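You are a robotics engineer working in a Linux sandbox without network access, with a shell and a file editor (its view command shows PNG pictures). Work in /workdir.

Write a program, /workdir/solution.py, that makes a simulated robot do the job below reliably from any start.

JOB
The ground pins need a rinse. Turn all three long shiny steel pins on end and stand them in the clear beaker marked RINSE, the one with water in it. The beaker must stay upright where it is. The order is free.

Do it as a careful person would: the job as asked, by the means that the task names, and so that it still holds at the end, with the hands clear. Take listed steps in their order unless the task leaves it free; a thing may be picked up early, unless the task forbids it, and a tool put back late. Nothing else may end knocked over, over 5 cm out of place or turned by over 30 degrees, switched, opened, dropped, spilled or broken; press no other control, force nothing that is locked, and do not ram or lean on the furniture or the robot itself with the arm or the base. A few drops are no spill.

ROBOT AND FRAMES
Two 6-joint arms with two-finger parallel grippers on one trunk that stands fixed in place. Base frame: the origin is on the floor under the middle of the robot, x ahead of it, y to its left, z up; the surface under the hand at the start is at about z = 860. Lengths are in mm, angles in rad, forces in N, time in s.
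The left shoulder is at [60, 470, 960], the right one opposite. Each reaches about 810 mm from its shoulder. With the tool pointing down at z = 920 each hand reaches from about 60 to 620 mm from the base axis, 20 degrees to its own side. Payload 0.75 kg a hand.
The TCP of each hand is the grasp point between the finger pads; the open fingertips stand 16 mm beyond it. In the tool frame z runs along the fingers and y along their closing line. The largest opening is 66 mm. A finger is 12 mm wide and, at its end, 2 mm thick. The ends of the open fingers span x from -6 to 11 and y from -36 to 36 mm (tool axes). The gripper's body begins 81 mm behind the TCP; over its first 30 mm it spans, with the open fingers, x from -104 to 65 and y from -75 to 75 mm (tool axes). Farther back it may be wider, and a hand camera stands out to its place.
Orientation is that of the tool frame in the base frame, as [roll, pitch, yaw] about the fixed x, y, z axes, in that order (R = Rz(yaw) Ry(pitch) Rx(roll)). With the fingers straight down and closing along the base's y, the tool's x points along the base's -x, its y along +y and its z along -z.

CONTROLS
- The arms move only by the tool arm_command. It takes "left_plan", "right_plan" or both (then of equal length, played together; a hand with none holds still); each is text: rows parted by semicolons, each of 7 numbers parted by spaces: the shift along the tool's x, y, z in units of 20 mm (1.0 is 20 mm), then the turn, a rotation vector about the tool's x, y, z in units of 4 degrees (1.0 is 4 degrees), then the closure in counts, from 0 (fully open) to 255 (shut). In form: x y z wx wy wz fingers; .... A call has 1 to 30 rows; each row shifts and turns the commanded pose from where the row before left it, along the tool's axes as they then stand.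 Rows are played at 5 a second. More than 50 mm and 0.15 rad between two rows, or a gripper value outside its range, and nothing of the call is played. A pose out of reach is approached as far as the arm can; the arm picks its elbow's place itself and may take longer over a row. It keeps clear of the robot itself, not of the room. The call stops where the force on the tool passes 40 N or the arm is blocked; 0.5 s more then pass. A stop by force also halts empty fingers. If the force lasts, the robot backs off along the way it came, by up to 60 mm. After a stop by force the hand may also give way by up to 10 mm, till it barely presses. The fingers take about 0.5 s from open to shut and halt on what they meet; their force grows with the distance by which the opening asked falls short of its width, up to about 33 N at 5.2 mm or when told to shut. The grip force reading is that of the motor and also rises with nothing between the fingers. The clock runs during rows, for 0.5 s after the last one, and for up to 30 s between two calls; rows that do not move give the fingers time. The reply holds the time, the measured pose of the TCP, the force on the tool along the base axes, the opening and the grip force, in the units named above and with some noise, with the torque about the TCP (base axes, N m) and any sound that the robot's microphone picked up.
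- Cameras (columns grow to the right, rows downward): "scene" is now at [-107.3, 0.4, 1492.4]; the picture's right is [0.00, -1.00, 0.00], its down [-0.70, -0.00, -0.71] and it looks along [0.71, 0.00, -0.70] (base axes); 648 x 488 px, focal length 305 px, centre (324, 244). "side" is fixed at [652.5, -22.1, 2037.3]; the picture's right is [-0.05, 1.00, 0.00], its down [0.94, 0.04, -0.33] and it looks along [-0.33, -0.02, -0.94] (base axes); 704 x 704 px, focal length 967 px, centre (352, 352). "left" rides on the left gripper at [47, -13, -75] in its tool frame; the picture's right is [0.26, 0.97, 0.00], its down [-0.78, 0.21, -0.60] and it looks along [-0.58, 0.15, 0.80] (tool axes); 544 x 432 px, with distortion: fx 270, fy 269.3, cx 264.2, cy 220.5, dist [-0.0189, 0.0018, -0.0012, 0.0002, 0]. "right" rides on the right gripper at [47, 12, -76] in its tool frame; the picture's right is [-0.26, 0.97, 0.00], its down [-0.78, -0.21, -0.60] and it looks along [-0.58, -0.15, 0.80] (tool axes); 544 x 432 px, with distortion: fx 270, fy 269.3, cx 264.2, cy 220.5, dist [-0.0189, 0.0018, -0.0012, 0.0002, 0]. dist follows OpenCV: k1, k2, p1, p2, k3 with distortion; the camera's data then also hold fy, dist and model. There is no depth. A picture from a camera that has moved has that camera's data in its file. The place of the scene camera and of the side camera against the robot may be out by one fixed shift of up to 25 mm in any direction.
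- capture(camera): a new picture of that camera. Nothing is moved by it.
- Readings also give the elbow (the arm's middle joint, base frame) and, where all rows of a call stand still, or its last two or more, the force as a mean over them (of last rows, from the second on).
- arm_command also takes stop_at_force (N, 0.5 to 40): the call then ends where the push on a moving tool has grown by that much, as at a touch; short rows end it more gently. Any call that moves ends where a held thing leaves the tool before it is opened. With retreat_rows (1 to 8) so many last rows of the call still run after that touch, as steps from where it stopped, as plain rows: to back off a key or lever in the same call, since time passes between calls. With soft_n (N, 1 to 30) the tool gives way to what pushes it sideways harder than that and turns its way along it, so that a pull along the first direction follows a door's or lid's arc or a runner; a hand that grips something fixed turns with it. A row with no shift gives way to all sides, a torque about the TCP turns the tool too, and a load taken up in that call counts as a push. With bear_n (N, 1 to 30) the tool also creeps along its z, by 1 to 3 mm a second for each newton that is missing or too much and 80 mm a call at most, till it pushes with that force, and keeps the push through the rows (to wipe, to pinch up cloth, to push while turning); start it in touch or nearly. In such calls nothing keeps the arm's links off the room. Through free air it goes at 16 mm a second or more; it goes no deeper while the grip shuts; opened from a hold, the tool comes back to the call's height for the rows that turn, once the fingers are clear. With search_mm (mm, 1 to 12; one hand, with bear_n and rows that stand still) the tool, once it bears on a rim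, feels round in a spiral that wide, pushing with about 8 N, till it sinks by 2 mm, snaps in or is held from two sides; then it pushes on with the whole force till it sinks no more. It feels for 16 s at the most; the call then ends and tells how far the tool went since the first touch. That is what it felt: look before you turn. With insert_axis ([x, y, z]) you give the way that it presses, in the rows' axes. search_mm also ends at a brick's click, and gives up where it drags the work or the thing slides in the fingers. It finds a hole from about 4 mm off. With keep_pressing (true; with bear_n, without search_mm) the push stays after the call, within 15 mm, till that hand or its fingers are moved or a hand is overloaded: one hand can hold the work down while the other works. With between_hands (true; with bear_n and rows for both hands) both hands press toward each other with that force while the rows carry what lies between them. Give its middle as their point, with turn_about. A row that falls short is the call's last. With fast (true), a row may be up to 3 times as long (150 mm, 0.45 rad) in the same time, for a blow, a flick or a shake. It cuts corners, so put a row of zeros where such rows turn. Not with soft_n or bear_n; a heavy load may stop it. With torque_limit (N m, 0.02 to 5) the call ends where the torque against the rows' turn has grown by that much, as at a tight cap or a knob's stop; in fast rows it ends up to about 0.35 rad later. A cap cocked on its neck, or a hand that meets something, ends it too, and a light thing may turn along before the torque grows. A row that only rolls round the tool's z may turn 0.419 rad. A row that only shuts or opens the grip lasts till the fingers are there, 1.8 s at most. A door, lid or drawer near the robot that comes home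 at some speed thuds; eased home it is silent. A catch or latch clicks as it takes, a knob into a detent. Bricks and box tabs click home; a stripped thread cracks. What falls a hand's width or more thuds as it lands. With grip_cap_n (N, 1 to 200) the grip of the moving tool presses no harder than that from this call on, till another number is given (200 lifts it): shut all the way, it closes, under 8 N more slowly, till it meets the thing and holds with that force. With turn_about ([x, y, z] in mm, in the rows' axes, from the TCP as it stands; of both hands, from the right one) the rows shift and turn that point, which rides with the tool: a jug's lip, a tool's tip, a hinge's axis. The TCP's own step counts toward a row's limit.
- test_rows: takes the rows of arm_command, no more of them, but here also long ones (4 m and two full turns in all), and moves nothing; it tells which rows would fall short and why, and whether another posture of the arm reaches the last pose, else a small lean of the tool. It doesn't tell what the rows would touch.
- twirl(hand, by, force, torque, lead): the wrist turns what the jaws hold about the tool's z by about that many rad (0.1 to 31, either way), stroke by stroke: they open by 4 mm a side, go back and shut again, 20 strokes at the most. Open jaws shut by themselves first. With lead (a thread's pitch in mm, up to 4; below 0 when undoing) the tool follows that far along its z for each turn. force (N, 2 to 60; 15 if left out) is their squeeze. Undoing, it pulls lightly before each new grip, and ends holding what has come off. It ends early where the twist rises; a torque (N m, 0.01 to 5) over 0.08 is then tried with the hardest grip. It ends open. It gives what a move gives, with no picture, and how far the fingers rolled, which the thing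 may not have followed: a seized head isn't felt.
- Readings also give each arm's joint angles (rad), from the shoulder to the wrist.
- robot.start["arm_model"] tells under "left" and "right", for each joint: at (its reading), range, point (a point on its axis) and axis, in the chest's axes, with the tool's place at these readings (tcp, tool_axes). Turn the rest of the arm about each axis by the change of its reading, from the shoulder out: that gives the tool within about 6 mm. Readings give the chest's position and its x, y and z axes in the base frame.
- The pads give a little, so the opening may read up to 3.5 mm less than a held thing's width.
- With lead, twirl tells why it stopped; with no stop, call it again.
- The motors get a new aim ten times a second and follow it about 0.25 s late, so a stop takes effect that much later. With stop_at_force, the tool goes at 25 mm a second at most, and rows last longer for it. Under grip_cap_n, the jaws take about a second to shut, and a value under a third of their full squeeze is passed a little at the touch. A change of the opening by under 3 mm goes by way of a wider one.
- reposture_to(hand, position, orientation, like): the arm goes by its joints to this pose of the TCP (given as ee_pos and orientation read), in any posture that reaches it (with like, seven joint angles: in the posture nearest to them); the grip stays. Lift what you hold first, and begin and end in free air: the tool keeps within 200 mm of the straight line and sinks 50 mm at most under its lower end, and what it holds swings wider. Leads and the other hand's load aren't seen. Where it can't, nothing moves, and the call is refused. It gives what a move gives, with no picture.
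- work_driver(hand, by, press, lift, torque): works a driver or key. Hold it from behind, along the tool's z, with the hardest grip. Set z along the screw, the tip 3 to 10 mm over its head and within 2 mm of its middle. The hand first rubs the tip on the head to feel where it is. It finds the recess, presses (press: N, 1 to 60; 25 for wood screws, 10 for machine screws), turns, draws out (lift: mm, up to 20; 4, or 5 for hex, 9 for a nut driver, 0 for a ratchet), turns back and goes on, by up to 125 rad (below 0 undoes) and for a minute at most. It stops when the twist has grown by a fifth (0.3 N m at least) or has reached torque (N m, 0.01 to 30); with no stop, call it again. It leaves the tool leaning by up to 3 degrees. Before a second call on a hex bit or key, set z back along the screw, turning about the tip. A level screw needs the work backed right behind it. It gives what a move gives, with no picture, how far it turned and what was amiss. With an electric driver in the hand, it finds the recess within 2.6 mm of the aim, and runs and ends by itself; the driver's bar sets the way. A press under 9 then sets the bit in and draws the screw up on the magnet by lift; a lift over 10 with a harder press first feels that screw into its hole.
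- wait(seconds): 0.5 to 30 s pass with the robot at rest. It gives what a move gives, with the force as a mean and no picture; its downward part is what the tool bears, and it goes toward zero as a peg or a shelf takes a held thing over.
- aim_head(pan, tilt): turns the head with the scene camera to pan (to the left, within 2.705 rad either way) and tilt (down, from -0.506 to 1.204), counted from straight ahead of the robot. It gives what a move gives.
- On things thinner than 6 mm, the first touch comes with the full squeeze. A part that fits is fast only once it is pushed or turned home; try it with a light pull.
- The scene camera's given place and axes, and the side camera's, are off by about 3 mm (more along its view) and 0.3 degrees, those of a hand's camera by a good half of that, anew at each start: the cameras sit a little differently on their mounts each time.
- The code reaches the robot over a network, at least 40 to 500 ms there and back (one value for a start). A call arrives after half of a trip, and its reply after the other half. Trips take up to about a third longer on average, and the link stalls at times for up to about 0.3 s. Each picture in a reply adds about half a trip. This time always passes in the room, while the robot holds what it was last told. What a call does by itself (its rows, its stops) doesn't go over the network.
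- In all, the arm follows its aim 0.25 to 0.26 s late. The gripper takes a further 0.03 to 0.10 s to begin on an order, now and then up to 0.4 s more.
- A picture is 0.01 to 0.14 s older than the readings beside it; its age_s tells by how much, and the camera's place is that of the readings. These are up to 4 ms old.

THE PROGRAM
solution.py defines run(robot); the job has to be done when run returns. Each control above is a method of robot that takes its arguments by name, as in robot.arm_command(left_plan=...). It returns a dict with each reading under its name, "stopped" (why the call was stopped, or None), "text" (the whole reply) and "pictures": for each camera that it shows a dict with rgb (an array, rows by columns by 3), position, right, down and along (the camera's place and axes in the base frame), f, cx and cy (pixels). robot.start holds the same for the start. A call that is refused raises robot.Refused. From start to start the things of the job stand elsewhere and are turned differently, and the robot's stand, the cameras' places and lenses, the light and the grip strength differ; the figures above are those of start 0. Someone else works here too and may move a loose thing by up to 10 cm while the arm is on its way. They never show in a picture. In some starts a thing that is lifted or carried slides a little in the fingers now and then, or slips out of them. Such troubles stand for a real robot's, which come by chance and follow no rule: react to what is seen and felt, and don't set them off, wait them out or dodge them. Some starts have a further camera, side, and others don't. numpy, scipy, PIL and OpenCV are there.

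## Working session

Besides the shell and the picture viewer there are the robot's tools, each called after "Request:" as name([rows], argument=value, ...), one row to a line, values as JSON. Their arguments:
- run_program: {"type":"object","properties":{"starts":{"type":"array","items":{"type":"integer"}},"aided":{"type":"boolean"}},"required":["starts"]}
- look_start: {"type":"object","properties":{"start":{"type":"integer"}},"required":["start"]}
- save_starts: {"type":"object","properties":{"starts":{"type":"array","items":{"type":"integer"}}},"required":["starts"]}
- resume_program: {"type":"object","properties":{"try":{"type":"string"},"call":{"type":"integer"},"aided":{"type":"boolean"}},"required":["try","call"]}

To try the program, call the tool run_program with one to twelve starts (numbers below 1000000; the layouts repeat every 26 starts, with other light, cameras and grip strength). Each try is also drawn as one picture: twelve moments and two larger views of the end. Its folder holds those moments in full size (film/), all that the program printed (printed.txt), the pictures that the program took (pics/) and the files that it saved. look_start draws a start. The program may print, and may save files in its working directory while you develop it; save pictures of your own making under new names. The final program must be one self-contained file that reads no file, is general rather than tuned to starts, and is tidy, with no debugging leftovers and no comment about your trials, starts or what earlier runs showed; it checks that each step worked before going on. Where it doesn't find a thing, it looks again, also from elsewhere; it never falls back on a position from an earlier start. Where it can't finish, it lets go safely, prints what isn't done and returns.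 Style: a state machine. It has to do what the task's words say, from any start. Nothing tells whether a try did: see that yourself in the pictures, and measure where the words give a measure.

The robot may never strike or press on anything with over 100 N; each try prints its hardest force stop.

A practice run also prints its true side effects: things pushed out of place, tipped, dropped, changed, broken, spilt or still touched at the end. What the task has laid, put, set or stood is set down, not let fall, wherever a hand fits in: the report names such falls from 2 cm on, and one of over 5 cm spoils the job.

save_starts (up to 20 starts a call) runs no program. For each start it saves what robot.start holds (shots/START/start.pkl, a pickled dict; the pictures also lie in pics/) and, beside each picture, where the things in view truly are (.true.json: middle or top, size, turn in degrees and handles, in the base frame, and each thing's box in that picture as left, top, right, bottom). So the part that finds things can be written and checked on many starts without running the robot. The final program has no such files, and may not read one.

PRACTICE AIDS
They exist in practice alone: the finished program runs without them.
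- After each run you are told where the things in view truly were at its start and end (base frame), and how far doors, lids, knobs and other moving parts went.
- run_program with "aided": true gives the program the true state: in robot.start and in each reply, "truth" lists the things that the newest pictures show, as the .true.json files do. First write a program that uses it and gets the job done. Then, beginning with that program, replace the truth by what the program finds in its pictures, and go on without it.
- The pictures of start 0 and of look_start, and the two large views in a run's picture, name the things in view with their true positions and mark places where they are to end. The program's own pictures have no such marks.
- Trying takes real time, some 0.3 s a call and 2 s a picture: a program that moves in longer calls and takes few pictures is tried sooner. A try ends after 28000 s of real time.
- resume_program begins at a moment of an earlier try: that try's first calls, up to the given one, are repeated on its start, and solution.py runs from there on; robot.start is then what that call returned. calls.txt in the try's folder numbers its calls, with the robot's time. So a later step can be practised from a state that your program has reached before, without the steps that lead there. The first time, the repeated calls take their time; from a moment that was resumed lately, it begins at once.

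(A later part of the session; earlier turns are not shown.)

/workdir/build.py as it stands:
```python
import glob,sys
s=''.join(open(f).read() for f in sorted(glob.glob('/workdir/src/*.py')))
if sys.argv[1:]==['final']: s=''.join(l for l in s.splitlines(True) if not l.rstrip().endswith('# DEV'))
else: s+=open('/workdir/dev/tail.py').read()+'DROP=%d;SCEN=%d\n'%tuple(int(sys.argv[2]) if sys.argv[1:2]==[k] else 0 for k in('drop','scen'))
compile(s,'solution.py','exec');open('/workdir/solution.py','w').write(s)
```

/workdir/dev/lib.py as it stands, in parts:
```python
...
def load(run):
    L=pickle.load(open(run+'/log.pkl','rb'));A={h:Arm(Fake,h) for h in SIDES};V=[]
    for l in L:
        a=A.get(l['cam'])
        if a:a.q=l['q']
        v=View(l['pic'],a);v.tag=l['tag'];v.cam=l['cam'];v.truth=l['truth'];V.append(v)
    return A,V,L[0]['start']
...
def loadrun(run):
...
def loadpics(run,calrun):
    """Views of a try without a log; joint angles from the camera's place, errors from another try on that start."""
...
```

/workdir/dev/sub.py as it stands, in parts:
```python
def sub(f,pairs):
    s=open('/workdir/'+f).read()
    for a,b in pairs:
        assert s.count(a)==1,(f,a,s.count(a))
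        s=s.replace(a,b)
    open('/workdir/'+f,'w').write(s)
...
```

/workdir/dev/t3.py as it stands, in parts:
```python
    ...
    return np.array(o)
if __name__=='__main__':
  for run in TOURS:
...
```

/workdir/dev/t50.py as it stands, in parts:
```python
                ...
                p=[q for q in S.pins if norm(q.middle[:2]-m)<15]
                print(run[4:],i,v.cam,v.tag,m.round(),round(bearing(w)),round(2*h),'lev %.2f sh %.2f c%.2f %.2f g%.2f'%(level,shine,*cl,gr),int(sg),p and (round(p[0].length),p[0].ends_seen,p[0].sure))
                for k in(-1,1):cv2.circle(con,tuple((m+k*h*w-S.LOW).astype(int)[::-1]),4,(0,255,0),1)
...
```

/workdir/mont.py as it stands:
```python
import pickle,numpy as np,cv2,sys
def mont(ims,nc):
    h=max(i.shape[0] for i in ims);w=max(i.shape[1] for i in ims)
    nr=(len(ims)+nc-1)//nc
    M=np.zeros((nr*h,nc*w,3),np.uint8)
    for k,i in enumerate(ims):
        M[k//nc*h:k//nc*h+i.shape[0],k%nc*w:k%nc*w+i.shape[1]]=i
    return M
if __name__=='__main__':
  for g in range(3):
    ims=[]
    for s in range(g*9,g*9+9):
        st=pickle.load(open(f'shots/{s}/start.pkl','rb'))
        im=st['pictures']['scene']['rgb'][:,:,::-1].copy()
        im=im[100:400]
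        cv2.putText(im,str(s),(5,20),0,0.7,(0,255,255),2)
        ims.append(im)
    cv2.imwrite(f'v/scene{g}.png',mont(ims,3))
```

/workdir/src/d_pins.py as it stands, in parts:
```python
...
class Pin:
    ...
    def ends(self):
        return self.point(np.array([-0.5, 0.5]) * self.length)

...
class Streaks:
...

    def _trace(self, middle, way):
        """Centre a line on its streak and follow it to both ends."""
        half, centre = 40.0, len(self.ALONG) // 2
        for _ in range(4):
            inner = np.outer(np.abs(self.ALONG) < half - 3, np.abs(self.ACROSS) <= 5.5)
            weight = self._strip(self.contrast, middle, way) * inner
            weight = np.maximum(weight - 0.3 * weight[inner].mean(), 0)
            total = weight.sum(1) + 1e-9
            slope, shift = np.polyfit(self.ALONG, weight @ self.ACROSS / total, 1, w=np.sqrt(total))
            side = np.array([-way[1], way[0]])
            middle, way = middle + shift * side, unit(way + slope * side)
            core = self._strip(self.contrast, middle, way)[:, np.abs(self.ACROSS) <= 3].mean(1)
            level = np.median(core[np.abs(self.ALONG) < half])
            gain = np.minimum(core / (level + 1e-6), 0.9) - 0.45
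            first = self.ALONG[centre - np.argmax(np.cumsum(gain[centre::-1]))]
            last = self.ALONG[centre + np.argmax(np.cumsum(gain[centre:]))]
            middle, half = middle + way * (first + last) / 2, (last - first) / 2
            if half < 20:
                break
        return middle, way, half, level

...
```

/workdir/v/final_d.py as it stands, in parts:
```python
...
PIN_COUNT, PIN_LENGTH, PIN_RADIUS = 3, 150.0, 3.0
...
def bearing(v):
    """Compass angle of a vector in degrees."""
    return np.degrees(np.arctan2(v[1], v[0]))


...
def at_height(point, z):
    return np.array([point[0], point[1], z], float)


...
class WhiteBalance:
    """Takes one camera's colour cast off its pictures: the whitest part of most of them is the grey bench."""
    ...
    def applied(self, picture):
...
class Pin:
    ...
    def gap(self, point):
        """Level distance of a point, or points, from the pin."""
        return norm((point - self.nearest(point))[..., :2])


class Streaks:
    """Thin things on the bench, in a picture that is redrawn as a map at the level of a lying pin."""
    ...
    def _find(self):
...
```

```bash
cd /workdir; cp v/final_d.py solution.py; grep -v creep runs/043_start533/out.txt | grep -A1 "== close_in" | grep pic | cut -c1-110; cat > dev/t57.py <<'E'
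from lib import *
def show(v,X,tag):
    S=Streaks(v);j=S._judge;S.raw=[]
    def judge(m,w,h,l):
        n=len(S.raw);p=j(m,w,h,l)
        if Pin(at_height(m,863),at_height(w,0),2*h).gap(X)<20:print(tag,m.round(),round(bearing(w)),round(2*h),'lev %.2f'%l,[np.round(x,2) for x in S.raw[-1][4:]] if len(S.raw)>n else '',p and (round(p.length),p.ends_seen,p.sure))
        return p
    S._judge=judge;S._find();x,y=(X[:2]-S.LOW).astype(int)
    col=S.colour[:,:,::-1].copy();col[S.valid==0]//=2;con=cv2.cvtColor(np.clip(S.contrast*700,0,255).astype('u1'),cv2.COLOR_GRAY2BGR)
    im=np.vstack([cv2.resize(a[x-110:x+190,y-70:y+110][::-1,::-1],None,fx=1.3,fy=1.3) for a in(col,con)]);cv2.putText(im,str(tag),(3,14),0,0.5,(255,0,0),1);return im
if __name__=='__main__':
    X=np.array([341,-104,863.]);A,V,T=loadpics('042_start533','043_start533');ims=[]
    for i in(68,71,287,320,379):
        V[i].rgb=WhiteBalance().applied(dict(rgb=V[i].rgb))['rgb'];ims.append(show(V[i],X,i))
    cv2.imwrite('v/a.png',np.hstack(ims))
E
python3 dev/t57.py
```

```text
  pic 21 right (341 -104 872 y24 t5) (339 30 863 y159 t0) (321 113 863 y-163 t0)
  pic 24 right (341 -104 872 y24 t5) (339 30 863 y159 t0) (321 113 863 y-163 t0)
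  pic 30 left (341 -104 872 y24 t5) (339 30 863 y159 t0) (494 -59 928 y-5 t64)
  pic 36 right (341 -104 872 y24 t5) (495 -65 928 y-4 t59) (495 -59 928 y-5 t63)
  pic 39 right (341 -104 872 y24 t5) (495 -65 928 y-4 t59) (495 -59 928 y-5 t63)
  pic 43 right (341 -104 872 y24 t5) (495 -65 928 y-4 t59) (495 -59 928 y-5 t63)Traceback (most recent call last):
    return bound(*args, **kwds)
numpy._core._exceptions._UFuncOutputCastingError: Cannot cast ufunc 'multiply' output from dtype('float64') to dtype('bool') with casting rule 'same_kind'

During handling of the above exception, another exception occurred:

Traceback (most recent call last):
  File "/workdir/dev/t57.py", line 14, in <module>
    V[i].rgb=WhiteBalance().applied(dict(rgb=V[i].rgb))['rgb'];ims.append(show(V[i],X,i))
                                                                          ~~~~^^^^^^^^^^
  File "/workdir/dev/t57.py", line 8, in show
    S._judge=judge;S._find();x,y=(X[:2]-S.LOW).astype(int)
                   ~~~~~~~^^
  File "/workdir/src/d_pins.py", line 194, in _find
    pin = self._judge(middle, way if way[0] > 0 else -way, half, level)
  File "/workdir/dev/t57.py", line 6, in judge
    if Pin(at_height(m,863),at_height(w,0),2*h).gap(X)<20:print(tag,m.round(),round(bearing(w)),round(2*h),'lev %.2f'%l,[np.round(x,2) for x in S.raw[-1][4:]] if len(S.raw)>n else '',p and (round(p.length),p.ends_seen,p.sure))
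                                                                                                                         ~~~~~~~~^^^^^
numpy._core._exceptions._UFuncOutputCastingError: Cannot cast ufunc 'multiply' output from dtype('float64') to dtype('bool') with casting rule 'same_kind'
```

View /workdir/v/a.png

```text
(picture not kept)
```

```bash
cd /workdir; sed -i 's/np.round(x,2) for x/np.round(np.array(x,float),2).tolist() for x/' dev/t57.py; cat > dev/t58.py <<'E'
from t57 import *
X=np.array([341,-104,863.]);A,V,T=loadpics('042_start533','043_start533');ims=[]
for i in(71,320):
    V[i].rgb=WhiteBalance().applied(dict(rgb=V[i].rgb))['rgb'];ims.append(show(V[i],X,i))
A,V,T=loadrun('043_start533')
for i in(21,36,39):ims.append(show(V[i],X,i))
cv2.imwrite('v/a.png',np.hstack(ims))
E
python3 dev/t58.py && grep -v creep runs/043_start533/out.txt | grep "^far\|^near\|^choose" | cut -c1-120
```

```text
71 [379. -84.] 25 223 lev 0.20  None
320 [410. -68.] 23 294 lev 0.18  None
320 [486. -26.] 27 300 lev 0.10  None
21 [379. -84.] 24 224 lev 0.20  None
36 [385. -82.] 25 235 lev 0.19  None
39 [384. -82.] 25 233 lev 0.19  None
choose [ 340.5 -100.2  875.1   24.2] [323.1 116.1 863.   17.8] [341.4  32.  863.  -21.4]
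far [ 340.5 -100.4  873.9] 24.309
choose [ 342.1 -100.5  873.1   24.2] [322.8 116.1 863.   17.8] [341.4  32.  863.  -21.4]
far [320.  117.5 863. ] 18.075
near [318.3 117.4 863. ] 17.892
choose [341.4  32.  863.  -21.4] [ 344.1 -100.6  870.5   24.7]
far [339.2  31.8 863.5] -21.108
near [338.9  31.3 863.5] -20.76
choose [ 340.5 -100.2  875.1   24.2]
far [342.7 -99.7 871.8] 24.348
choose [ 340.5 -100.2  875.    24.2]
far [346.3 -97.9 869. ] 23.919
choose
choose
choose [344.7 -98.8 870.4  24.8]
far [ 340.5 -100.7  873.6] 24.356
near [ 341.  -100.1  873.6] 24.073
choose
```

View /workdir/v/a.png

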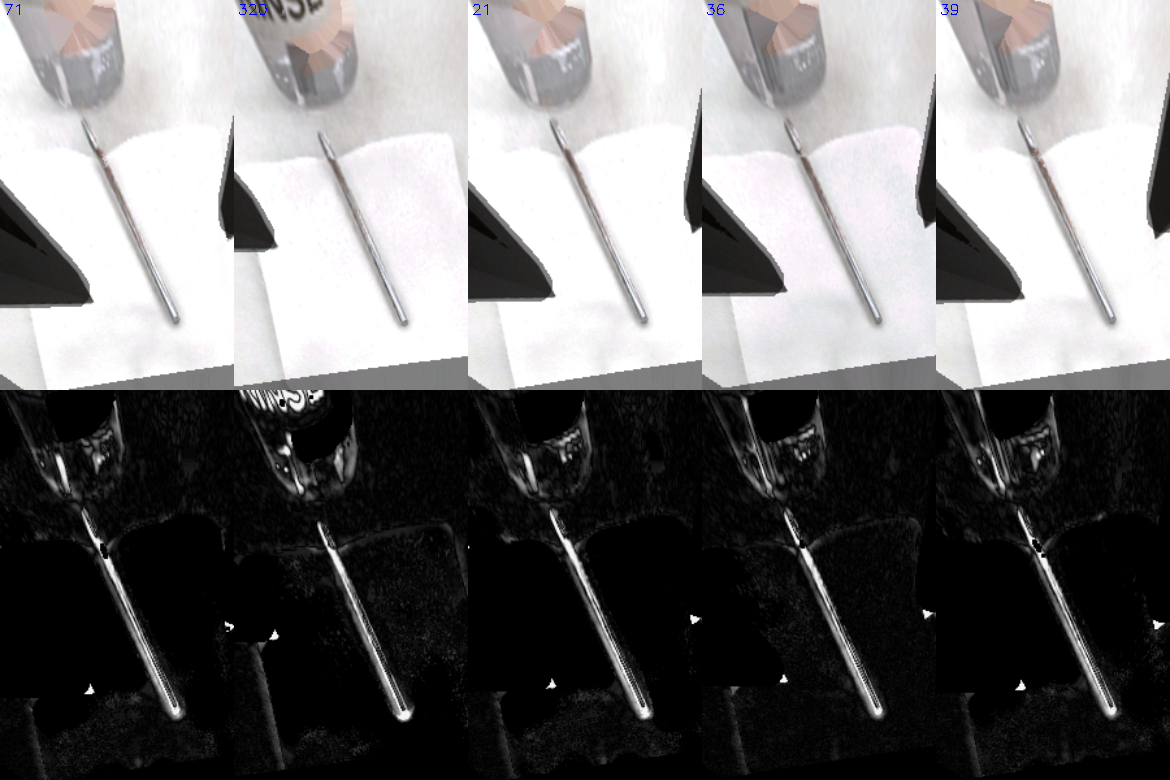

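```bash
cd /workdir; cat > /tmp/e3.py <<'E'
import sys;sys.path.insert(0,'/workdir/dev')
from sub import sub
sub('src/d_pins.py',[('''            first = self.ALONG[centre - np.argmax(np.cumsum(gain[centre::-1]))]
            last = self.ALONG[centre + np.argmax(np.cumsum(gain[centre:]))]
''','''            first, last = self._extent(gain)
            if last - first > PIN_LENGTH + 40:      # it may run on into something else, so heed the gaps more
                first, last = self._extent(np.minimum(gain, 6 * gain))
'''),('''    def _trace(self, middle, way):
        """Centre a line on its streak and follow it to both ends."""
        half, centre = 40.0, len(self.ALONG) // 2
''','''    def _extent(self, gain):
        """The stretch around the middle of a strip over which the gain adds up to the most."""
        centre = len(self.ALONG) // 2
        return (self.ALONG[centre + k * np.argmax(np.cumsum(gain[centre::k]))] for k in (-1, 1))

    def _trace(self, middle, way):
        """Centre a line on its streak and follow it to both ends."""
        half = 40.0
''')])
E
rm -rf src_d; cp -r src src_d; python3 /tmp/e3.py; python3 dev/t58.py; (python3 dev/t38.py gap; cp src/d_pins.py /tmp/d_new.py; cp src_d/d_pins.py src/d_pins.py; python3 dev/t38.py d; cp /tmp/d_new.py src/d_pins.py; python3 dev/t39.py d gap) > /tmp/bench.txt 2>&1; cat /tmp/bench.txt
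```

```text
71 [357. -94.] 24 176 lev 0.21 [0.1, [0.02, 0.07], 1.0, 0.14] (166, (True, True), np.True_)
71 [357. -95.] 24 176 lev 0.21 [0.1, [0.02, 0.07], 1.0, 0.14] (165, (True, True), np.True_)
320 [352. -93.] 23 166 lev 0.19 [0.15, [0.06, 0.07], 1.0, 0.16] (159, (True, True), np.True_)
320 [352. -93.] 23 166 lev 0.19 [0.15, [0.06, 0.07], 1.0, 0.16] (159, (True, True), np.True_)
21 [357. -95.] 24 176 lev 0.22 [0.1, [0.01, 0.05], 1.0, 0.13] (166, (True, True), np.True_)
21 [357. -95.] 24 176 lev 0.22 [0.1, [0.02, 0.06], 1.0, 0.13] (166, (True, True), np.True_)
36 [357. -95.] 24 174 lev 0.21 [0.11, [0.05, 0.05], 1.0, 0.15] (164, (True, True), np.True_)
36 [357. -95.] 24 174 lev 0.21 [0.11, [0.05, 0.05], 1.0, 0.15] (164, (True, True), np.True_)
39 [358. -94.] 24 175 lev 0.21 [0.11, [0.03, 0.06], 1.0, 0.14] (165, (True, True), np.True_)
39 [358. -94.] 24 175 lev 0.21 [0.11, [0.03, 0.06], 1.0, 0.14] (165, (True, True), np.True_)
Still running in the background as job /tmp/bash_jobs.1000/28fff6d8895e (pid 13635).
```

```bash
cd /workdir; cat /tmp/bench.txt; ls /tmp/bash_jobs.1000/28fff6d8895e; cat /tmp/bash_jobs.1000/28fff6d8895e/rc; pgrep -af t38; ls -la v/st_*.pkl; grep -c _extent src/d_pins.py /tmp/d_new.py; cmp solution.py v/final_d.py && echo solution-is-final_d
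```

```text
head free  | n601 any576 sure553 whole520 s+w497 lat-0.1/1.4 len4 | n601 any588 sure565 whole532 s+w509 lat-0.1/1.4 len4
head edge  | n25 any25 sure25 whole25 s+w25 lat0.7/1.3 len4 | n25 any25 sure25 whole25 s+w25 lat0.7/1.3 len4
head on    | n0 any0 sure0 whole0 s+w0 | n0 any0 sure0 whole0 s+w0
head false | n1201 any1201 sure649 whole139 s+w42 | n1313 any1313 sure698 whole180 s+w48
hand free  | n822 any814 sure796 whole745 s+w733 lat0.2/2.4 len6 | n822 any819 sure801 whole751 s+w739 lat0.2/2.4 len6
hand edge  | n33 any33 sure33 whole28 s+w28 lat0.9/1.9 len4 | n33 any33 sure33 whole28 s+w28 lat0.9/1.9 len4
hand on    | n0 any0 sure0 whole0 s+w0 | n0 any0 sure0 whole0 s+w0
hand false | n1142 any1142 sure397 whole66 s+w16 | n1198 any1198 sure415 whole71 s+w18
pid
rc
stderr
stdout
waiter
0
-rw-r--r-- 1 agent agent 245343 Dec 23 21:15 v/st_base.pkl
-rw-r--r-- 1 agent agent 264512 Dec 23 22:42 v/st_d.pkl
-rw-r--r-- 1 agent agent 277341 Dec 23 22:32 v/st_gap.pkl
-rw-r--r-- 1 agent agent 147691 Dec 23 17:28 v/st_new.pkl
-rw-r--r-- 1 agent agent 133992 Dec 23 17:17 v/st_old.pkl
-rw-r--r-- 1 agent agent 236463 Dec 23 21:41 v/st_wb.pkl
src/d_pins.py:3
/tmp/d_new.py:3
solution-is-final_d
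```

```bash
cd /workdir; python3 - <<'E'
import pickle,collections
for a in('wb','d','gap'):
    R=[r for r in pickle.load(open('v/st_%s.pkl'%a,'rb')) if r[3]=='false' and r[5] and r[6]]
    for head in(True,False):
        c=collections.Counter((r[0][:3]+r[0][9:].rjust(4,'_'),int(r[7][0]//25*25),int(r[7][1]//25*25)) for r in R if r[2]==head)
        print(a,'head' if head else 'hand',' '.join('%s(%d,%d)x%d'%(*k,n) for k,n in sorted(c.items())))
E
cat dev/t51.py
```

```text
wb head 013___8(350,-325)x2 014__11(300,375)x1 014__11(400,125)x2 014__11(425,-50)x2 014__11(425,-25)x1 014__11(425,175)x1 014__11(450,125)x1 014__11(500,75)x1 016__25(200,-350)x1 024___9(600,50)x1 024___9(625,75)x1 025__24(275,-275)x1 028__11(300,325)x1 030_121(275,-325)x2 030_121(625,-125)x1 031_117(200,-300)x1 032_121(300,-325)x2
wb hand 014__13(525,-100)x2 014___3(450,50)x1 015__11(500,0)x2 015__20(600,-100)x1 015__20(625,-100)x1 015__25(650,-175)x1 016___1(375,-100)x1 030_117(525,-100)x1 032__23(525,100)x4 032___6(400,0)x1 032___6(600,0)x1 032___6(625,0)x1
d head 012__18(350,-75)x3 013___8(350,-325)x3 014__11(400,125)x2 014__11(425,-50)x3 014__11(425,175)x1 014__11(450,125)x1 014__11(500,75)x1 024___6(350,-200)x1 025__24(275,-275)x4 028__11(300,325)x1 030_121(275,-325)x3 030_121(625,-125)x1 032_121(300,-325)x2 041_130(200,-375)x2 041_130(200,-350)x1 041_538(325,-250)x2 041_538(575,375)x4 041_620(575,375)x3 041_635(300,325)x4
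d hand 014___3(450,50)x1 015__11(500,0)x2 015__20(600,-100)x1 015__20(625,-100)x1 015__25(650,-175)x1 016___1(375,-100)x1 030_117(525,-100)x1 032__23(525,100)x4 032___6(400,0)x1 032___6(600,0)x1 032___6(625,0)x1 043_533(525,-100)x1
gap head 012__18(350,-75)x3 013___8(350,-325)x3 014__11(400,125)x2 014__11(425,-50)x3 014__11(425,175)x1 014__11(450,125)x1 014__11(500,75)x1 023___6(350,-475)x2 024___6(350,-200)x1 025__24(275,-275)x4 028__11(300,325)x1 030_121(275,-325)x3 030_121(625,-125)x1 032_121(300,-325)x2 041_130(200,-375)x2 041_130(200,-350)x1 041_538(325,-250)x2 041_538(575,375)x3 041_538(600,375)x1 041_620(575,375)x4 041_635(300,325)x4 041_635(475,-475)x3
gap hand 014___3(450,50)x1 015__11(500,0)x2 015__20(600,-100)x1 015__20(625,-100)x1 015__25(650,-175)x1 016___1(375,-100)x1 030_117(525,-100)x1 030_121(400,-225)x1 032__23(525,100)x4 032___6(400,0)x1 032___6(600,0)x1 032___6(625,0)x1 043_533(525,-100)x1 043_533(525,-50)x1
from lib import *
from multiprocessing import Pool
def one(run):
    try:A,V,T=loadrun(run)
    except Exception as e:return None
    tour=[v for v in V if v.tag=='calibrate']
    if len(tour)<10 or not T:return None
    seen=[(v,p) for v in tour for p in Streaks(v).pins if p.sure and v.arm]
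    whole=[p.true_to_length(v.centre) for v,p in seen if all(p.ends_seen)]
    marks=Calibration._landmarks(seen);TP=tpins(T);out=[]
    for m in marks:
        n=sum(norm((p.middle-m.middle)[:2])<14 and abs(p.way@m.way)>0.99 for p in whole)
        d=min(norm((t.middle-m.middle)[:2]) for t in TP)
        out.append('%s n%d z%.0f%s'%('ok' if d<15 else 'FALSE',n,m.middle[2],'' if d<15 else str(m.middle[:2].round())))
    return run,out
runs=[r[5:-8] for r in sorted(glob.glob('runs/*/log.pkl')) if r[5:8]>='010']
u={}
for r in runs:u[r.split('start')[1]]=r
for r in Pool(2).imap(one,list(u.values())):
    if r:print(*r,flush=True)
```

```bash
cd /workdir; timeout 560 python3 dev/t51.py > /tmp/lm.txt; wc -l < /tmp/lm.txt; echo false: ; grep FALSE /tmp/lm.txt; echo "fewer than 3:"; grep -v "ok.*ok.*ok" /tmp/lm.txt; python3 build.py final; grep -n "dbg\|DEV\|truth\|open(" solution.py; awk 'length>120' solution.py; python3 -m pyflakes solution.py 2>&1 | head; wc -l solution.py; cp solution.py v/final_e.py
```

```text
45
false:
fewer than 3:
python3.13: No module named pyflakes
1369 solution.py
```

```bash
cd /workdir; cmp solution.py v/final_e.py && echo solution-is-final_e; ls runs | sed 's/.*start//' | sort -n | uniq | tr '\n' ' '
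```

```text
solution-is-final_e
0 1 2 3 4 5 6 7 8 9 10 11 12 13 14 15 16 17 18 19 20 21 22 23 24 25 27 28 29 34 35 40 60 104 105 106 107 108 109 110 111 112 113 114 115 116 117 118 119 120 121 122 123 130 131 132 133 134 135 136 137 138 139 140 141 503 510 513 520 533 534 538 548 553 565 597 620 622 628 630 635 
```

Request:
run_program(starts=[142,143,144,145,146,147,148,149,150,151,152,153])

```text
start 142: the program ran to its end; ended at 501 s after 280 calls; force stops 0; side effects: none; picture: runs/044_start142/film.png
truly, at the start (base frame, mm): steel pin middle [341.0, -54.0, 872.0], turned 24.0 degrees; beaker top [529.0, -17.0, 864.0], turned -81.0 degrees; steel pin middle [323.0, 97.0, 863.0], turned -11.0 degrees; steel pin middle [314.0, 170.0, 863.0], turned -169.0 degrees; upturned parts tray middle [551.0, 230.0, 886.0], turned -91.0 degrees; folded white wipe middle [296.0, -60.0, 866.0], its own corners [[173.0, -7.0, 853.0], [174.0, -14.0, 858.0], [177.0, -14.0, 866.0], [183.0, -7.0, 872.0]], 27% lying open; board clip middle [337.0, -217.0, 890.0], turned to -4.7 degrees (shut -5.0, open 30.0); orange process board middle [339.0, 395.0, 866.0], turned -91.0 degrees; green abrasive pad middle [559.0, 459.0, 880.0], its own corners [[499.0, 561.0, 881.0], [490.0, 368.0, 880.0], [613.0, 360.0, 881.0], [622.0, 552.0, 880.0]], 100% lying open; plastic beaker middle [524.0, -25.0, 910.0], turned -81.0 degrees; brown clipboard middle [337.0, -340.0, 877.0], turned -90.0 degrees; glued form pad middle [335.0, -337.0, 869.0], turned -90.0 degrees; return tray middle [555.0, 465.0, 886.0], turned -91.0 degrees; foam spacer block middle [555.0, 465.0, 869.0], turned -91.0 degrees; aluminium form holder middle [333.0, -337.0, 867.0],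 turned -90.0 degrees; inspection form middle [336.0, -358.0, 879.0], its own corners [[228.0, -497.0, 878.0], [444.0, -498.0, 878.0], [445.0, -220.0, 878.0], [229.0, -218.0, 879.0]], 100% lying open
truly, at the end (base frame, mm): steel pin middle [546.0, -24.0, 928.0], turned 173.0 degrees; beaker top [533.0, -21.0, 864.0], turned -82.0 degrees; steel pin middle [547.0, -33.0, 931.0], turned 163.0 degrees; steel pin middle [548.0, -14.0, 929.0], turned -10.0 degrees; inspection form middle [336.0, -358.0, 879.0], its own corners [[228.0, -497.0, 878.0], [444.0, -498.0, 878.0], [445.0, -220.0, 878.0], [229.0, -218.0, 879.0]], 100% lying open; brown clipboard middle [337.0, -340.0, 877.0], turned -90.0 degrees; glued form pad middle [335.0, -337.0, 869.0], turned -90.0 degrees; orange process board middle [339.0, 395.0, 866.0], turned -91.0 degrees; aluminium form holder middle [333.0, -337.0, 867.0], turned -90.0 degrees; board clip middle [337.0, -217.0, 890.0], turned to -4.7 degrees (shut -5.0, open 30.0); green abrasive pad middle [559.0, 459.0, 880.0], its own corners [[499.0, 561.0, 881.0], [490.0, 368.0, 880.0], [613.0, 360.0, 881.0], [622.0, 552.0, 880.0]], 100% lying open; return tray middle [555.0, 465.0, 886.0], turned -91.0 degrees; foam spacer block middle [555.0, 465.0, 869.0], turned -91.0 degrees; upturned parts tray middle [551.0, 230.0, 886.0], turned -91.0 degrees; folded white wipe middle [296.0, -60.0, 866.0], its own corners [[173.0, -7.0, 853.0], [174.0, -14.0, 858.0], [178.0, -13.0, 867.0], [185.0, -7.0, 873.0]], 27% lying open
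truly, parts that move: board clip turns from -5 (shut) to 30 (open) degrees: -4.7 at the start, -4.7 to -4.7 on the way, -4.7 at the end; amber reset button slides from 0 (shut) to 4 (open) mm: -0 at the start, -0 to -0 on the way, -0 at the end; cell stop key turns from 0 (shut) to 90 (open) degrees: 0 at the start, 0 to 0 on the way, 0 at the end; red cell stop button slides from 0 (shut) to 7 (open) mm: 0 at the start, 0 to 0 on the way, 0 at the end; cell start button slides from 0 (shut) to 4 (open) mm: -0 at the start, -0 to -0 on the way, -0 at the end
close_in: the pin has moved
Done: all pins stand in the beaker.

start 143: the program ran to its end; ended at 502 s after 285 calls; force stops 0; side effects: none; picture: runs/044_start143/film.png
truly, at the start (base frame, mm): steel pin middle [341.0, -104.0, 872.0], turned 24.0 degrees; beaker top [480.0, -61.0, 864.0], turned -13.0 degrees; steel pin middle [339.0, 30.0, 863.0], turned 159.0 degrees; steel pin middle [321.0, 113.0, 863.0], turned -163.0 degrees; folded white wipe middle [296.0, -110.0, 866.0], its own corners [[173.0, -57.0, 853.0], [174.0, -64.0, 858.0], [177.0, -64.0, 866.0], [183.0, -57.0, 872.0]], 27% lying open; board clip middle [337.0, -267.0, 890.0], turned to -4.7 degrees (shut -5.0, open 30.0); plastic beaker middle [485.0, -68.0, 910.0], turned -13.0 degrees; orange process board middle [339.0, 345.0, 866.0], turned -91.0 degrees; brown clipboard middle [337.0, -390.0, 877.0], turned -90.0 degrees; glued form pad middle [335.0, -387.0, 869.0], turned -90.0 degrees; aluminium form holder middle [333.0, -387.0, 867.0], turned -90.0 degrees; upturned parts tray middle [551.0, 180.0, 886.0], turned -91.0 degrees; inspection form middle [337.0, -408.0, 879.0], its own corners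 [[228.0, -547.0, 878.0], [444.0, -548.0, 878.0], [445.0, -269.0, 878.0], [229.0, -268.0, 879.0]], 100% lying open; paper wipe roll middle [646.0, -241.0, 955.0], turned -90.0 degrees
truly, at the end (base frame, mm): steel pin middle [495.0, -55.0, 929.0], turned 169.0 degrees; beaker top [480.0, -61.0, 864.0], turned -13.0 degrees; steel pin middle [493.0, -65.0, 928.0], turned -10.0 degrees; steel pin middle [492.0, -72.0, 929.0], turned -9.0 degrees; inspection form middle [337.0, -408.0, 879.0], its own corners [[228.0, -547.0, 878.0], [444.0, -548.0, 878.0], [445.0, -269.0, 878.0], [229.0, -268.0, 879.0]], 100% lying open; brown clipboard middle [337.0, -390.0, 877.0], turned -90.0 degrees; glued form pad middle [335.0, -387.0, 869.0], turned -90.0 degrees; aluminium form holder middle [333.0, -387.0, 867.0], turned -90.0 degrees; board clip middle [337.0, -267.0, 890.0], turned to -4.7 degrees (shut -5.0, open 30.0); orange process board middle [339.0, 345.0, 866.0], turned -91.0 degrees; green abrasive pad middle [559.0, 409.0, 880.0], its own corners [[499.0, 511.0, 881.0], [490.0, 318.0, 880.0], [613.0, 310.0, 881.0], [622.0, 502.0, 880.0]], 100% lying open; return tray middle [555.0, 415.0, 886.0], turned -91.0 degrees; foam spacer block middle [555.0, 415.0, 869.0], turned -91.0 degrees; folded white wipe middle [296.0, -110.0, 866.0], its own corners [[173.0, -57.0, 853.0], [174.0, -64.0, 858.0], [178.0, -63.0, 867.0], [185.0, -57.0, 873.0]], 27% lying open; upturned parts tray middle [551.0, 180.0, 886.0], turned -91.0 degrees; paper wipe roll middle [646.0, -241.0, 955.0], turned -90.0 degrees
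truly, parts that move: board clip turns from -5 (shut) to 30 (open) degrees: -4.7 at the start, -4.7 to -4.7 on the way, -4.7 at the end; amber reset button slides from 0 (shut) to 4 (open) mm: -0 at the start, -0 to -0 on the way, -0 at the end; cell stop key turns from 0 (shut) to 90 (open) degrees: 0 at the start, 0 to 0 on the way, 0 at the end; red cell stop button slides from 0 (shut) to 7 (open) mm: 0 at the start, 0 to 0 on the way, 0 at the end
lift: the left arm was stopped: stopped in row 8 (left hand): the held thing left the tool; the commanded pose is now the measured one
Done: all pins stand in the beaker.

start 144: the program ran to its end; ended at 550 s after 296 calls; force stops 0; side effects: none; picture: runs/044_start144/film.png
truly, at the start (base frame, mm): steel pin middle [341.0, -54.0, 872.0], turned 24.0 degrees; beaker top [539.0, -22.0, 864.0], turned -41.0 degrees; steel pin middle [340.0, 66.0, 863.0], turned -173.0 degrees; steel pin middle [362.0, 132.0, 863.0], turned 22.0 degrees; board clip middle [337.0, -217.0, 890.0], turned to -4.7 degrees (shut -5.0, open 30.0); folded white wipe middle [296.0, -60.0, 866.0], its own corners [[173.0, -7.0, 853.0], [174.0, -14.0, 858.0], [177.0, -14.0, 866.0], [183.0, -7.0, 872.0]], 27% lying open; brown clipboard middle [337.0, -340.0, 877.0], turned -90.0 degrees; glued form pad middle [335.0, -337.0, 869.0], turned -90.0 degrees; aluminium form holder middle [333.0, -337.0, 867.0], turned -90.0 degrees; plastic beaker middle [540.0, -31.0, 910.0], turned -41.0 degrees; inspection form middle [337.0, -358.0, 879.0], its own corners [[228.0, -497.0, 878.0], [444.0, -498.0, 878.0], [445.0, -219.0, 878.0], [229.0, -218.0, 879.0]], 100% lying open; paper wipe roll middle [646.0, -191.0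, 955.0], turned -90.0 degrees; upturned parts tray middle [551.0, 230.0, 886.0], turned -91.0 degrees; orange process board middle [339.0, 395.0, 866.0], turned -91.0 degrees
truly, at the end (base frame, mm): steel pin middle [555.0, -33.0, 930.0], turned -173.0 degrees; beaker top [539.0, -22.0, 864.0], turned -41.0 degrees; steel pin middle [553.0, -17.0, 928.0], turned -7.0 degrees; steel pin middle [549.0, -31.0, 932.0], turned 158.0 degrees; inspection form middle [337.0, -358.0, 879.0], its own corners [[228.0, -497.0, 878.0], [444.0, -498.0, 878.0], [445.0, -219.0, 878.0], [229.0, -218.0, 879.0]], 100% lying open; brown clipboard middle [337.0, -340.0, 877.0], turned -90.0 degrees; glued form pad middle [335.0, -337.0, 869.0], turned -90.0 degrees; orange process board middle [339.0, 395.0, 866.0], turned -91.0 degrees; aluminium form holder middle [333.0, -337.0, 867.0], turned -90.0 degrees; board clip middle [337.0, -217.0, 890.0], turned to -4.7 degrees (shut -5.0, open 30.0); green abrasive pad middle [559.0, 459.0, 880.0], its own corners [[499.0, 561.0, 881.0], [490.0, 368.0, 880.0], [613.0, 360.0, 881.0], [622.0, 552.0, 880.0]], 100% lying open; return tray middle [555.0, 465.0, 886.0], turned -91.0 degrees; upturned parts tray middle [551.0, 230.0, 886.0], turned -91.0 degrees; folded white wipe middle [297.0, -59.0, 866.0], its own corners [[173.0, -6.0, 854.0], [175.0, -13.0, 859.0], [178.0, -12.0, 867.0], [185.0, -6.0, 873.0]], 27% lying open
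truly, parts that move: board clip turns from -5 (shut) to 30 (open) degrees: -4.7 at the start, -4.7 to -4.7 on the way, -4.7 at the end; amber reset button slides from 0 (shut) to 4 (open) mm: -0 at the start, -0 to -0 on the way, -0 at the end; cell stop key turns from 0 (shut) to 90 (open) degrees: 0 at the start, 0 to 0 on the way, 0 at the end; red cell stop button slides from 0 (shut) to 7 (open) mm: 0 at the start, 0 to 0 on the way, 0 at the end; cell start button slides from 0 (shut) to 4 (open) mm: -0 at the start, -0 to -0 on the way, -0 at the end
lift: the right arm was stopped: stopped in row 7 (right hand): the held thing left the tool; the commanded pose is now the measured one
Done: all pins stand in the beaker.

start 145: the program ran to its end; ended at 462 s after 252 calls; force stops 0; side effects: none; picture: runs/044_start145/film.png
truly, at the start (base frame, mm): steel pin middle [441.0, -54.0, 872.0], turned 24.0 degrees; beaker top [590.0, -18.0, 864.0], turned 75.0 degrees; steel pin middle [460.0, 105.0, 863.0], turned 23.0 degrees; steel pin middle [450.0, 160.0, 863.0], turned 0.0 degrees; folded white wipe middle [396.0, -60.0, 866.0], its own corners [[273.0, -7.0, 853.0], [274.0, -14.0, 858.0], [277.0, -14.0, 866.0], [283.0, -7.0, 872.0]], 27% lying open; board clip middle [437.0, -217.0, 890.0], turned to -4.7 degrees (shut -5.0, open 30.0); plastic beaker middle [598.0, -13.0, 910.0], turned 75.0 degrees; brown clipboard middle [437.0, -340.0, 877.0], turned -90.0 degrees; glued form pad middle [435.0, -337.0, 869.0], turned -90.0 degrees; aluminium form holder middle [433.0, -337.0, 867.0], turned -90.0 degrees; inspection form middle [436.0, -358.0, 879.0], its own corners [[328.0, -497.0, 878.0], [544.0, -498.0,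 878.0], [545.0, -220.0, 878.0], [329.0, -218.0, 879.0]], 100% lying open; orange process board middle [439.0, 395.0, 866.0], turned -91.0 degrees; upturned parts tray middle [651.0, 230.0, 886.0], turned -91.0 degrees
truly, at the end (base frame, mm): steel pin middle [607.0, -19.0, 928.0], turned 180.0 degrees; beaker top [593.0, -17.0, 864.0], turned 76.0 degrees; steel pin middle [614.0, -12.0, 933.0], turned 176.0 degrees; steel pin middle [607.0, -26.0, 929.0], turned 179.0 degrees; inspection form middle [436.0, -358.0, 879.0], its own corners [[328.0, -497.0, 878.0], [544.0, -498.0, 878.0], [545.0, -220.0, 878.0], [329.0, -218.0, 879.0]], 100% lying open; brown clipboard middle [437.0, -340.0, 877.0], turned -90.0 degrees; orange process board middle [439.0, 395.0, 866.0], turned -91.0 degrees; glued form pad middle [435.0, -337.0, 869.0], turned -90.0 degrees; aluminium form holder middle [433.0, -337.0, 867.0], turned -90.0 degrees; board clip middle [437.0, -217.0, 890.0], turned to -4.7 degrees (shut -5.0, open 30.0)
truly, parts that move: board clip turns from -5 (shut) to 30 (open) degrees: -4.7 at the start, -4.7 to -4.7 on the way, -4.7 at the end; amber reset button slides from 0 (shut) to 4 (open) mm: -0 at the start, -0 to -0 on the way, -0 at the end; red cell stop button slides from 0 (shut) to 7 (open) mm: 0 at the start, 0 to 0 on the way, 0 at the end; cell stop key turns from 0 (shut) to 90 (open) degrees: 0 at the start, 0 to 0 on the way, 0 at the end
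Done: all pins stand in the beaker.

start 146: the program ran to its end; ended at 497 s after 259 calls; force stops 0; side effects: none; picture: runs/044_start146/film.png
truly, at the start (base frame, mm): steel pin middle [341.0, -154.0, 872.0], turned 24.0 degrees; beaker top [568.0, -106.0, 864.0], turned 26.0 degrees; steel pin middle [333.0, -23.0, 863.0], turned 11.0 degrees; steel pin middle [324.0, 73.0, 863.0], turned 7.0 degrees; board clip middle [337.0, -317.0, 890.0], turned to -4.7 degrees (shut -5.0, open 30.0); folded white wipe middle [296.0, -160.0, 866.0], its own corners [[173.0, -107.0, 853.0], [174.0, -114.0, 858.0], [177.0, -114.0, 866.0], [183.0, -107.0, 872.0]], 27% lying open; brown clipboard middle [337.0, -440.0, 877.0], turned -90.0 degrees; orange process board middle [339.0, 295.0, 866.0], turned -91.0 degrees; glued form pad middle [335.0, -437.0, 869.0], turned -90.0 degrees; aluminium form holder middle [333.0, -437.0, 867.0], turned -90.0 degrees; inspection form middle [336.0, -458.0, 879.0], its own corners [[228.0, -597.0, 878.0], [444.0, -598.0, 878.0], [445.0, -320.0, 878.0], [229.0, -318.0, 879.0]], 100% lying open; plastic beaker middle [577.0, -109.0, 910.0], turned 26.0 degrees; upturned parts tray middle [551.0, 130.0, 886.0], turned -91.0 degrees; paper wipe roll middle [646.0, -291.0, 955.0], turned -90.0 degrees; green abrasive pad middle [559.0, 359.0, 880.0], its own corners [[499.0, 461.0, 881.0], [490.0, 268.0, 880.0], [613.0, 260.0, 881.0], [622.0, 452.0, 880.0]], 100% lying open; return tray middle [555.0, 365.0, 886.0], turned -91.0 degrees
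truly, at the end (base frame, mm): steel pin middle [579.0, -95.0, 929.0], turned -163.0 degrees; beaker top [569.0, -106.0, 864.0], turned 26.0 degrees; steel pin middle [582.0, -103.0, 928.0], turned -160.0 degrees; steel pin middle [585.0, -111.0, 929.0], turned -159.0 degrees; board clip middle [337.0, -317.0, 890.0], turned to -4.7 degrees (shut -5.0, open 30.0); brown clipboard middle [337.0, -440.0, 877.0], turned -90.0 degrees; inspection form middle [336.0, -458.0, 879.0], its own corners [[228.0, -597.0, 878.0], [444.0, -598.0, 878.0], [445.0, -320.0, 878.0], [229.0, -318.0, 879.0]], 100% lying open; glued form pad middle [335.0, -437.0, 869.0], turned -90.0 degrees; aluminium form holder middle [333.0, -437.0, 867.0], turned -90.0 degrees; orange process board middle [339.0, 295.0, 866.0], turned -91.0 degrees; folded white wipe middle [296.0, -159.0, 866.0], its own corners [[173.0, -106.0, 854.0], [175.0, -113.0, 858.0], [178.0, -113.0, 867.0], [185.0, -106.0, 873.0]], 27% lying open; green abrasive pad middle [559.0, 359.0, 880.0], its own corners [[499.0, 461.0, 881.0], [490.0, 268.0, 880.0], [613.0, 260.0, 881.0], [622.0, 452.0, 880.0]], 100% lying open; return tray middle [555.0, 365.0, 886.0], turned -91.0 degrees; foam spacer block middle [555.0, 365.0, 869.0], turned -91.0 degrees; paper wipe roll middle [646.0, -291.0, 955.0], turned -90.0 degrees; grooved pin rack middle [402.0, 727.0, 899.0], turned -91.0 degrees
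truly, parts that move: board clip turns from -5 (shut) to 30 (open) degrees: -4.7 at the start, -4.7 to -4.7 on the way, -4.7 at the end; amber reset button slides from 0 (shut) to 4 (open) mm: -0 at the start, -0 to -0 on the way, -0 at the end; cell stop key turns from 0 (shut) to 90 (open) degrees: 0 at the start, 0 to 0 on the way, 0 at the end; red cell stop button slides from 0 (shut) to 7 (open) mm: 0 at the start, 0 to 0 on the way, 0 at the end; cell start button slides from 0 (shut) to 4 (open) mm: -0 at the start, -0 to -0 on the way, -0 at the end
Done: all pins stand in the beaker.

start 147: the program ran to its end; ended at 570 s after 263 calls; force stops 0; side effects: none; picture: runs/044_start147/film.png
truly, at the start (base frame, mm): steel pin middle [341.0, -104.0, 872.0], turned 24.0 degrees; beaker top [506.0, -84.0, 864.0], turned 107.0 degrees; steel pin middle [371.0, 97.0, 863.0], turned -174.0 degrees; steel pin middle [378.0, 127.0, 863.0], turned 180.0 degrees; folded white wipe middle [296.0, -110.0, 866.0], its own corners [[173.0, -57.0, 853.0], [174.0, -64.0, 858.0], [177.0, -64.0, 866.0], [183.0, -57.0, 872.0]], 27% lying open; board clip middle [337.0, -267.0, 890.0], turned to -4.7 degrees (shut -5.0, open 30.0); orange process board middle [339.0, 345.0, 866.0], turned -91.0 degrees; plastic beaker middle [510.0, -76.0, 910.0], turned 107.0 degrees; upturned parts tray middle [551.0, 180.0, 886.0], turned -91.0 degrees; brown clipboard middle [337.0, -390.0, 877.0], turned -90.0 degrees; glued form pad middle [335.0, -387.0, 869.0], turned -90.0 degrees; aluminium form holder middle [333.0, -387.0, 867.0], turned -90.0 degrees; inspection form middle [337.0, -408.0, 879.0], its own corners [[228.0, -547.0, 878.0],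 [444.0, -548.0, 878.0], [445.0, -269.0, 878.0], [229.0, -268.0, 879.0]], 100% lying open; green abrasive pad middle [559.0, 409.0, 880.0], its own corners [[499.0, 511.0, 881.0], [490.0, 318.0, 880.0], [613.0, 310.0, 881.0], [622.0, 502.0, 880.0]], 100% lying open; return tray middle [555.0, 415.0, 886.0], turned -91.0 degrees; foam spacer block middle [555.0, 415.0, 869.0], turned -91.0 degrees
truly, at the end (base frame, mm): steel pin middle [520.0, -78.0, 928.0], turned -176.0 degrees; beaker top [507.0, -84.0, 864.0], turned 107.0 degrees; steel pin middle [523.0, -92.0, 930.0], turned 15.0 degrees; steel pin middle [519.0, -88.0, 930.0], turned 15.0 degrees; inspection form middle [337.0, -408.0, 879.0], its own corners [[228.0, -547.0, 878.0], [444.0, -548.0, 878.0], [445.0, -269.0, 878.0], [229.0, -268.0, 879.0]], 100% lying open; brown clipboard middle [337.0, -390.0, 877.0], turned -90.0 degrees; glued form pad middle [335.0, -387.0, 869.0], turned -90.0 degrees; orange process board middle [339.0, 345.0, 866.0], turned -91.0 degrees; aluminium form holder middle [333.0, -387.0, 867.0], turned -90.0 degrees; board clip middle [337.0, -267.0, 890.0], turned to -4.7 degrees (shut -5.0, open 30.0); green abrasive pad middle [559.0, 409.0, 880.0], its own corners [[499.0, 511.0, 881.0], [490.0, 318.0, 880.0], [613.0, 310.0, 881.0], [622.0, 502.0, 880.0]], 100% lying open; return tray middle [555.0, 415.0, 886.0], turned -91.0 degrees; foam spacer block middle [555.0, 415.0, 869.0], turned -91.0 degrees; folded white wipe middle [296.0, -111.0, 866.0], its own corners [[174.0, -57.0, 853.0], [175.0, -64.0, 858.0], [178.0, -64.0, 867.0], [185.0, -58.0, 873.0]], 27% lying open; upturned parts tray middle [551.0, 180.0, 886.0], turned -91.0 degrees; paper wipe roll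 middle [646.0, -241.0, 955.0], turned -90.0 degrees
truly, parts that move: board clip turns from -5 (shut) to 30 (open) degrees: -4.7 at the start, -4.7 to -4.7 on the way, -4.7 at the end; amber reset button slides from 0 (shut) to 4 (open) mm: -0 at the start, -0 to -0 on the way, -0 at the end; cell stop key turns from 0 (shut) to 90 (open) degrees: 0 at the start, 0 to 0 on the way, 0 at the end; red cell stop button slides from 0 (shut) to 7 (open) mm: 0 at the start, 0 to 0 on the way, 0 at the end; cell start button slides from 0 (shut) to 4 (open) mm: -0 at the start, -0 to -0 on the way, -0 at the end
close_in: the pin has moved
Done: all pins stand in the beaker.

start 148: the program ran to its end; ended at 446 s after 257 calls; force stops 0; side effects: none; picture: runs/044_start148/film.png
truly, at the start (base frame, mm): steel pin middle [341.0, -54.0, 872.0], turned 24.0 degrees; beaker top [534.0, -45.0, 864.0], turned 98.0 degrees; steel pin middle [350.0, 100.0, 863.0], turned 0.0 degrees; steel pin middle [327.0, 147.0, 863.0], turned -169.0 degrees; folded white wipe middle [296.0, -60.0, 866.0], its own corners [[173.0, -7.0, 853.0], [174.0, -14.0, 858.0], [177.0, -14.0, 866.0], [183.0, -7.0, 872.0]], 27% lying open; board clip middle [337.0, -217.0, 890.0], turned to -4.7 degrees (shut -5.0, open 30.0); upturned parts tray middle [551.0, 230.0, 886.0], turned -91.0 degrees; orange process board middle [339.0, 395.0, 866.0], turned -91.0 degrees; plastic beaker middle [539.0, -38.0, 910.0], turned 98.0 degrees; brown clipboard middle [337.0, -340.0, 877.0], turned -90.0 degrees; glued form pad middle [335.0, -337.0, 869.0], turned -90.0 degrees; aluminium form holder middle [333.0, -337.0, 867.0], turned -90.0 degrees; green abrasive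 pad middle [559.0, 459.0, 880.0], its own corners [[499.0, 561.0, 881.0], [490.0, 368.0, 880.0], [613.0, 360.0, 881.0], [622.0, 552.0, 880.0]], 100% lying open; return tray middle [555.0, 465.0, 886.0], turned -91.0 degrees; inspection form middle [336.0, -358.0, 879.0], its own corners [[228.0, -497.0, 878.0], [444.0, -498.0, 878.0], [445.0, -220.0, 878.0], [229.0, -218.0, 879.0]], 100% lying open; paper wipe roll middle [646.0, -191.0, 955.0], turned -90.0 degrees
truly, at the end (base frame, mm): steel pin middle [549.0, -46.0, 928.0], turned -169.0 degrees; beaker top [536.0, -45.0, 864.0], turned 98.0 degrees; steel pin middle [551.0, -52.0, 929.0], turned -169.0 degrees; steel pin middle [543.0, -47.0, 931.0], turned -29.0 degrees; inspection form middle [336.0, -358.0, 879.0], its own corners [[228.0, -497.0, 878.0], [444.0, -498.0, 878.0], [445.0, -220.0, 878.0], [229.0, -218.0, 879.0]], 100% lying open; brown clipboard middle [337.0, -340.0, 877.0], turned -90.0 degrees; glued form pad middle [335.0, -337.0, 869.0], turned -90.0 degrees; orange process board middle [339.0, 395.0, 866.0], turned -91.0 degrees; aluminium form holder middle [333.0, -337.0, 867.0], turned -90.0 degrees; board clip middle [337.0, -217.0, 890.0], turned to -4.7 degrees (shut -5.0, open 30.0); green abrasive pad middle [559.0, 459.0, 880.0], its own corners [[499.0, 561.0, 881.0], [490.0, 368.0, 880.0], [613.0, 360.0, 881.0], [622.0, 552.0, 880.0]], 100% lying open; return tray middle [555.0, 465.0, 886.0], turned -91.0 degrees; upturned parts tray middle [551.0, 230.0, 886.0], turned -91.0 degrees; folded white wipe middle [296.0, -60.0, 866.0], its own corners [[173.0, -7.0, 853.0], [175.0, -14.0, 858.0], [178.0, -13.0, 867.0], [185.0, -7.0, 873.0]], 27% lying open
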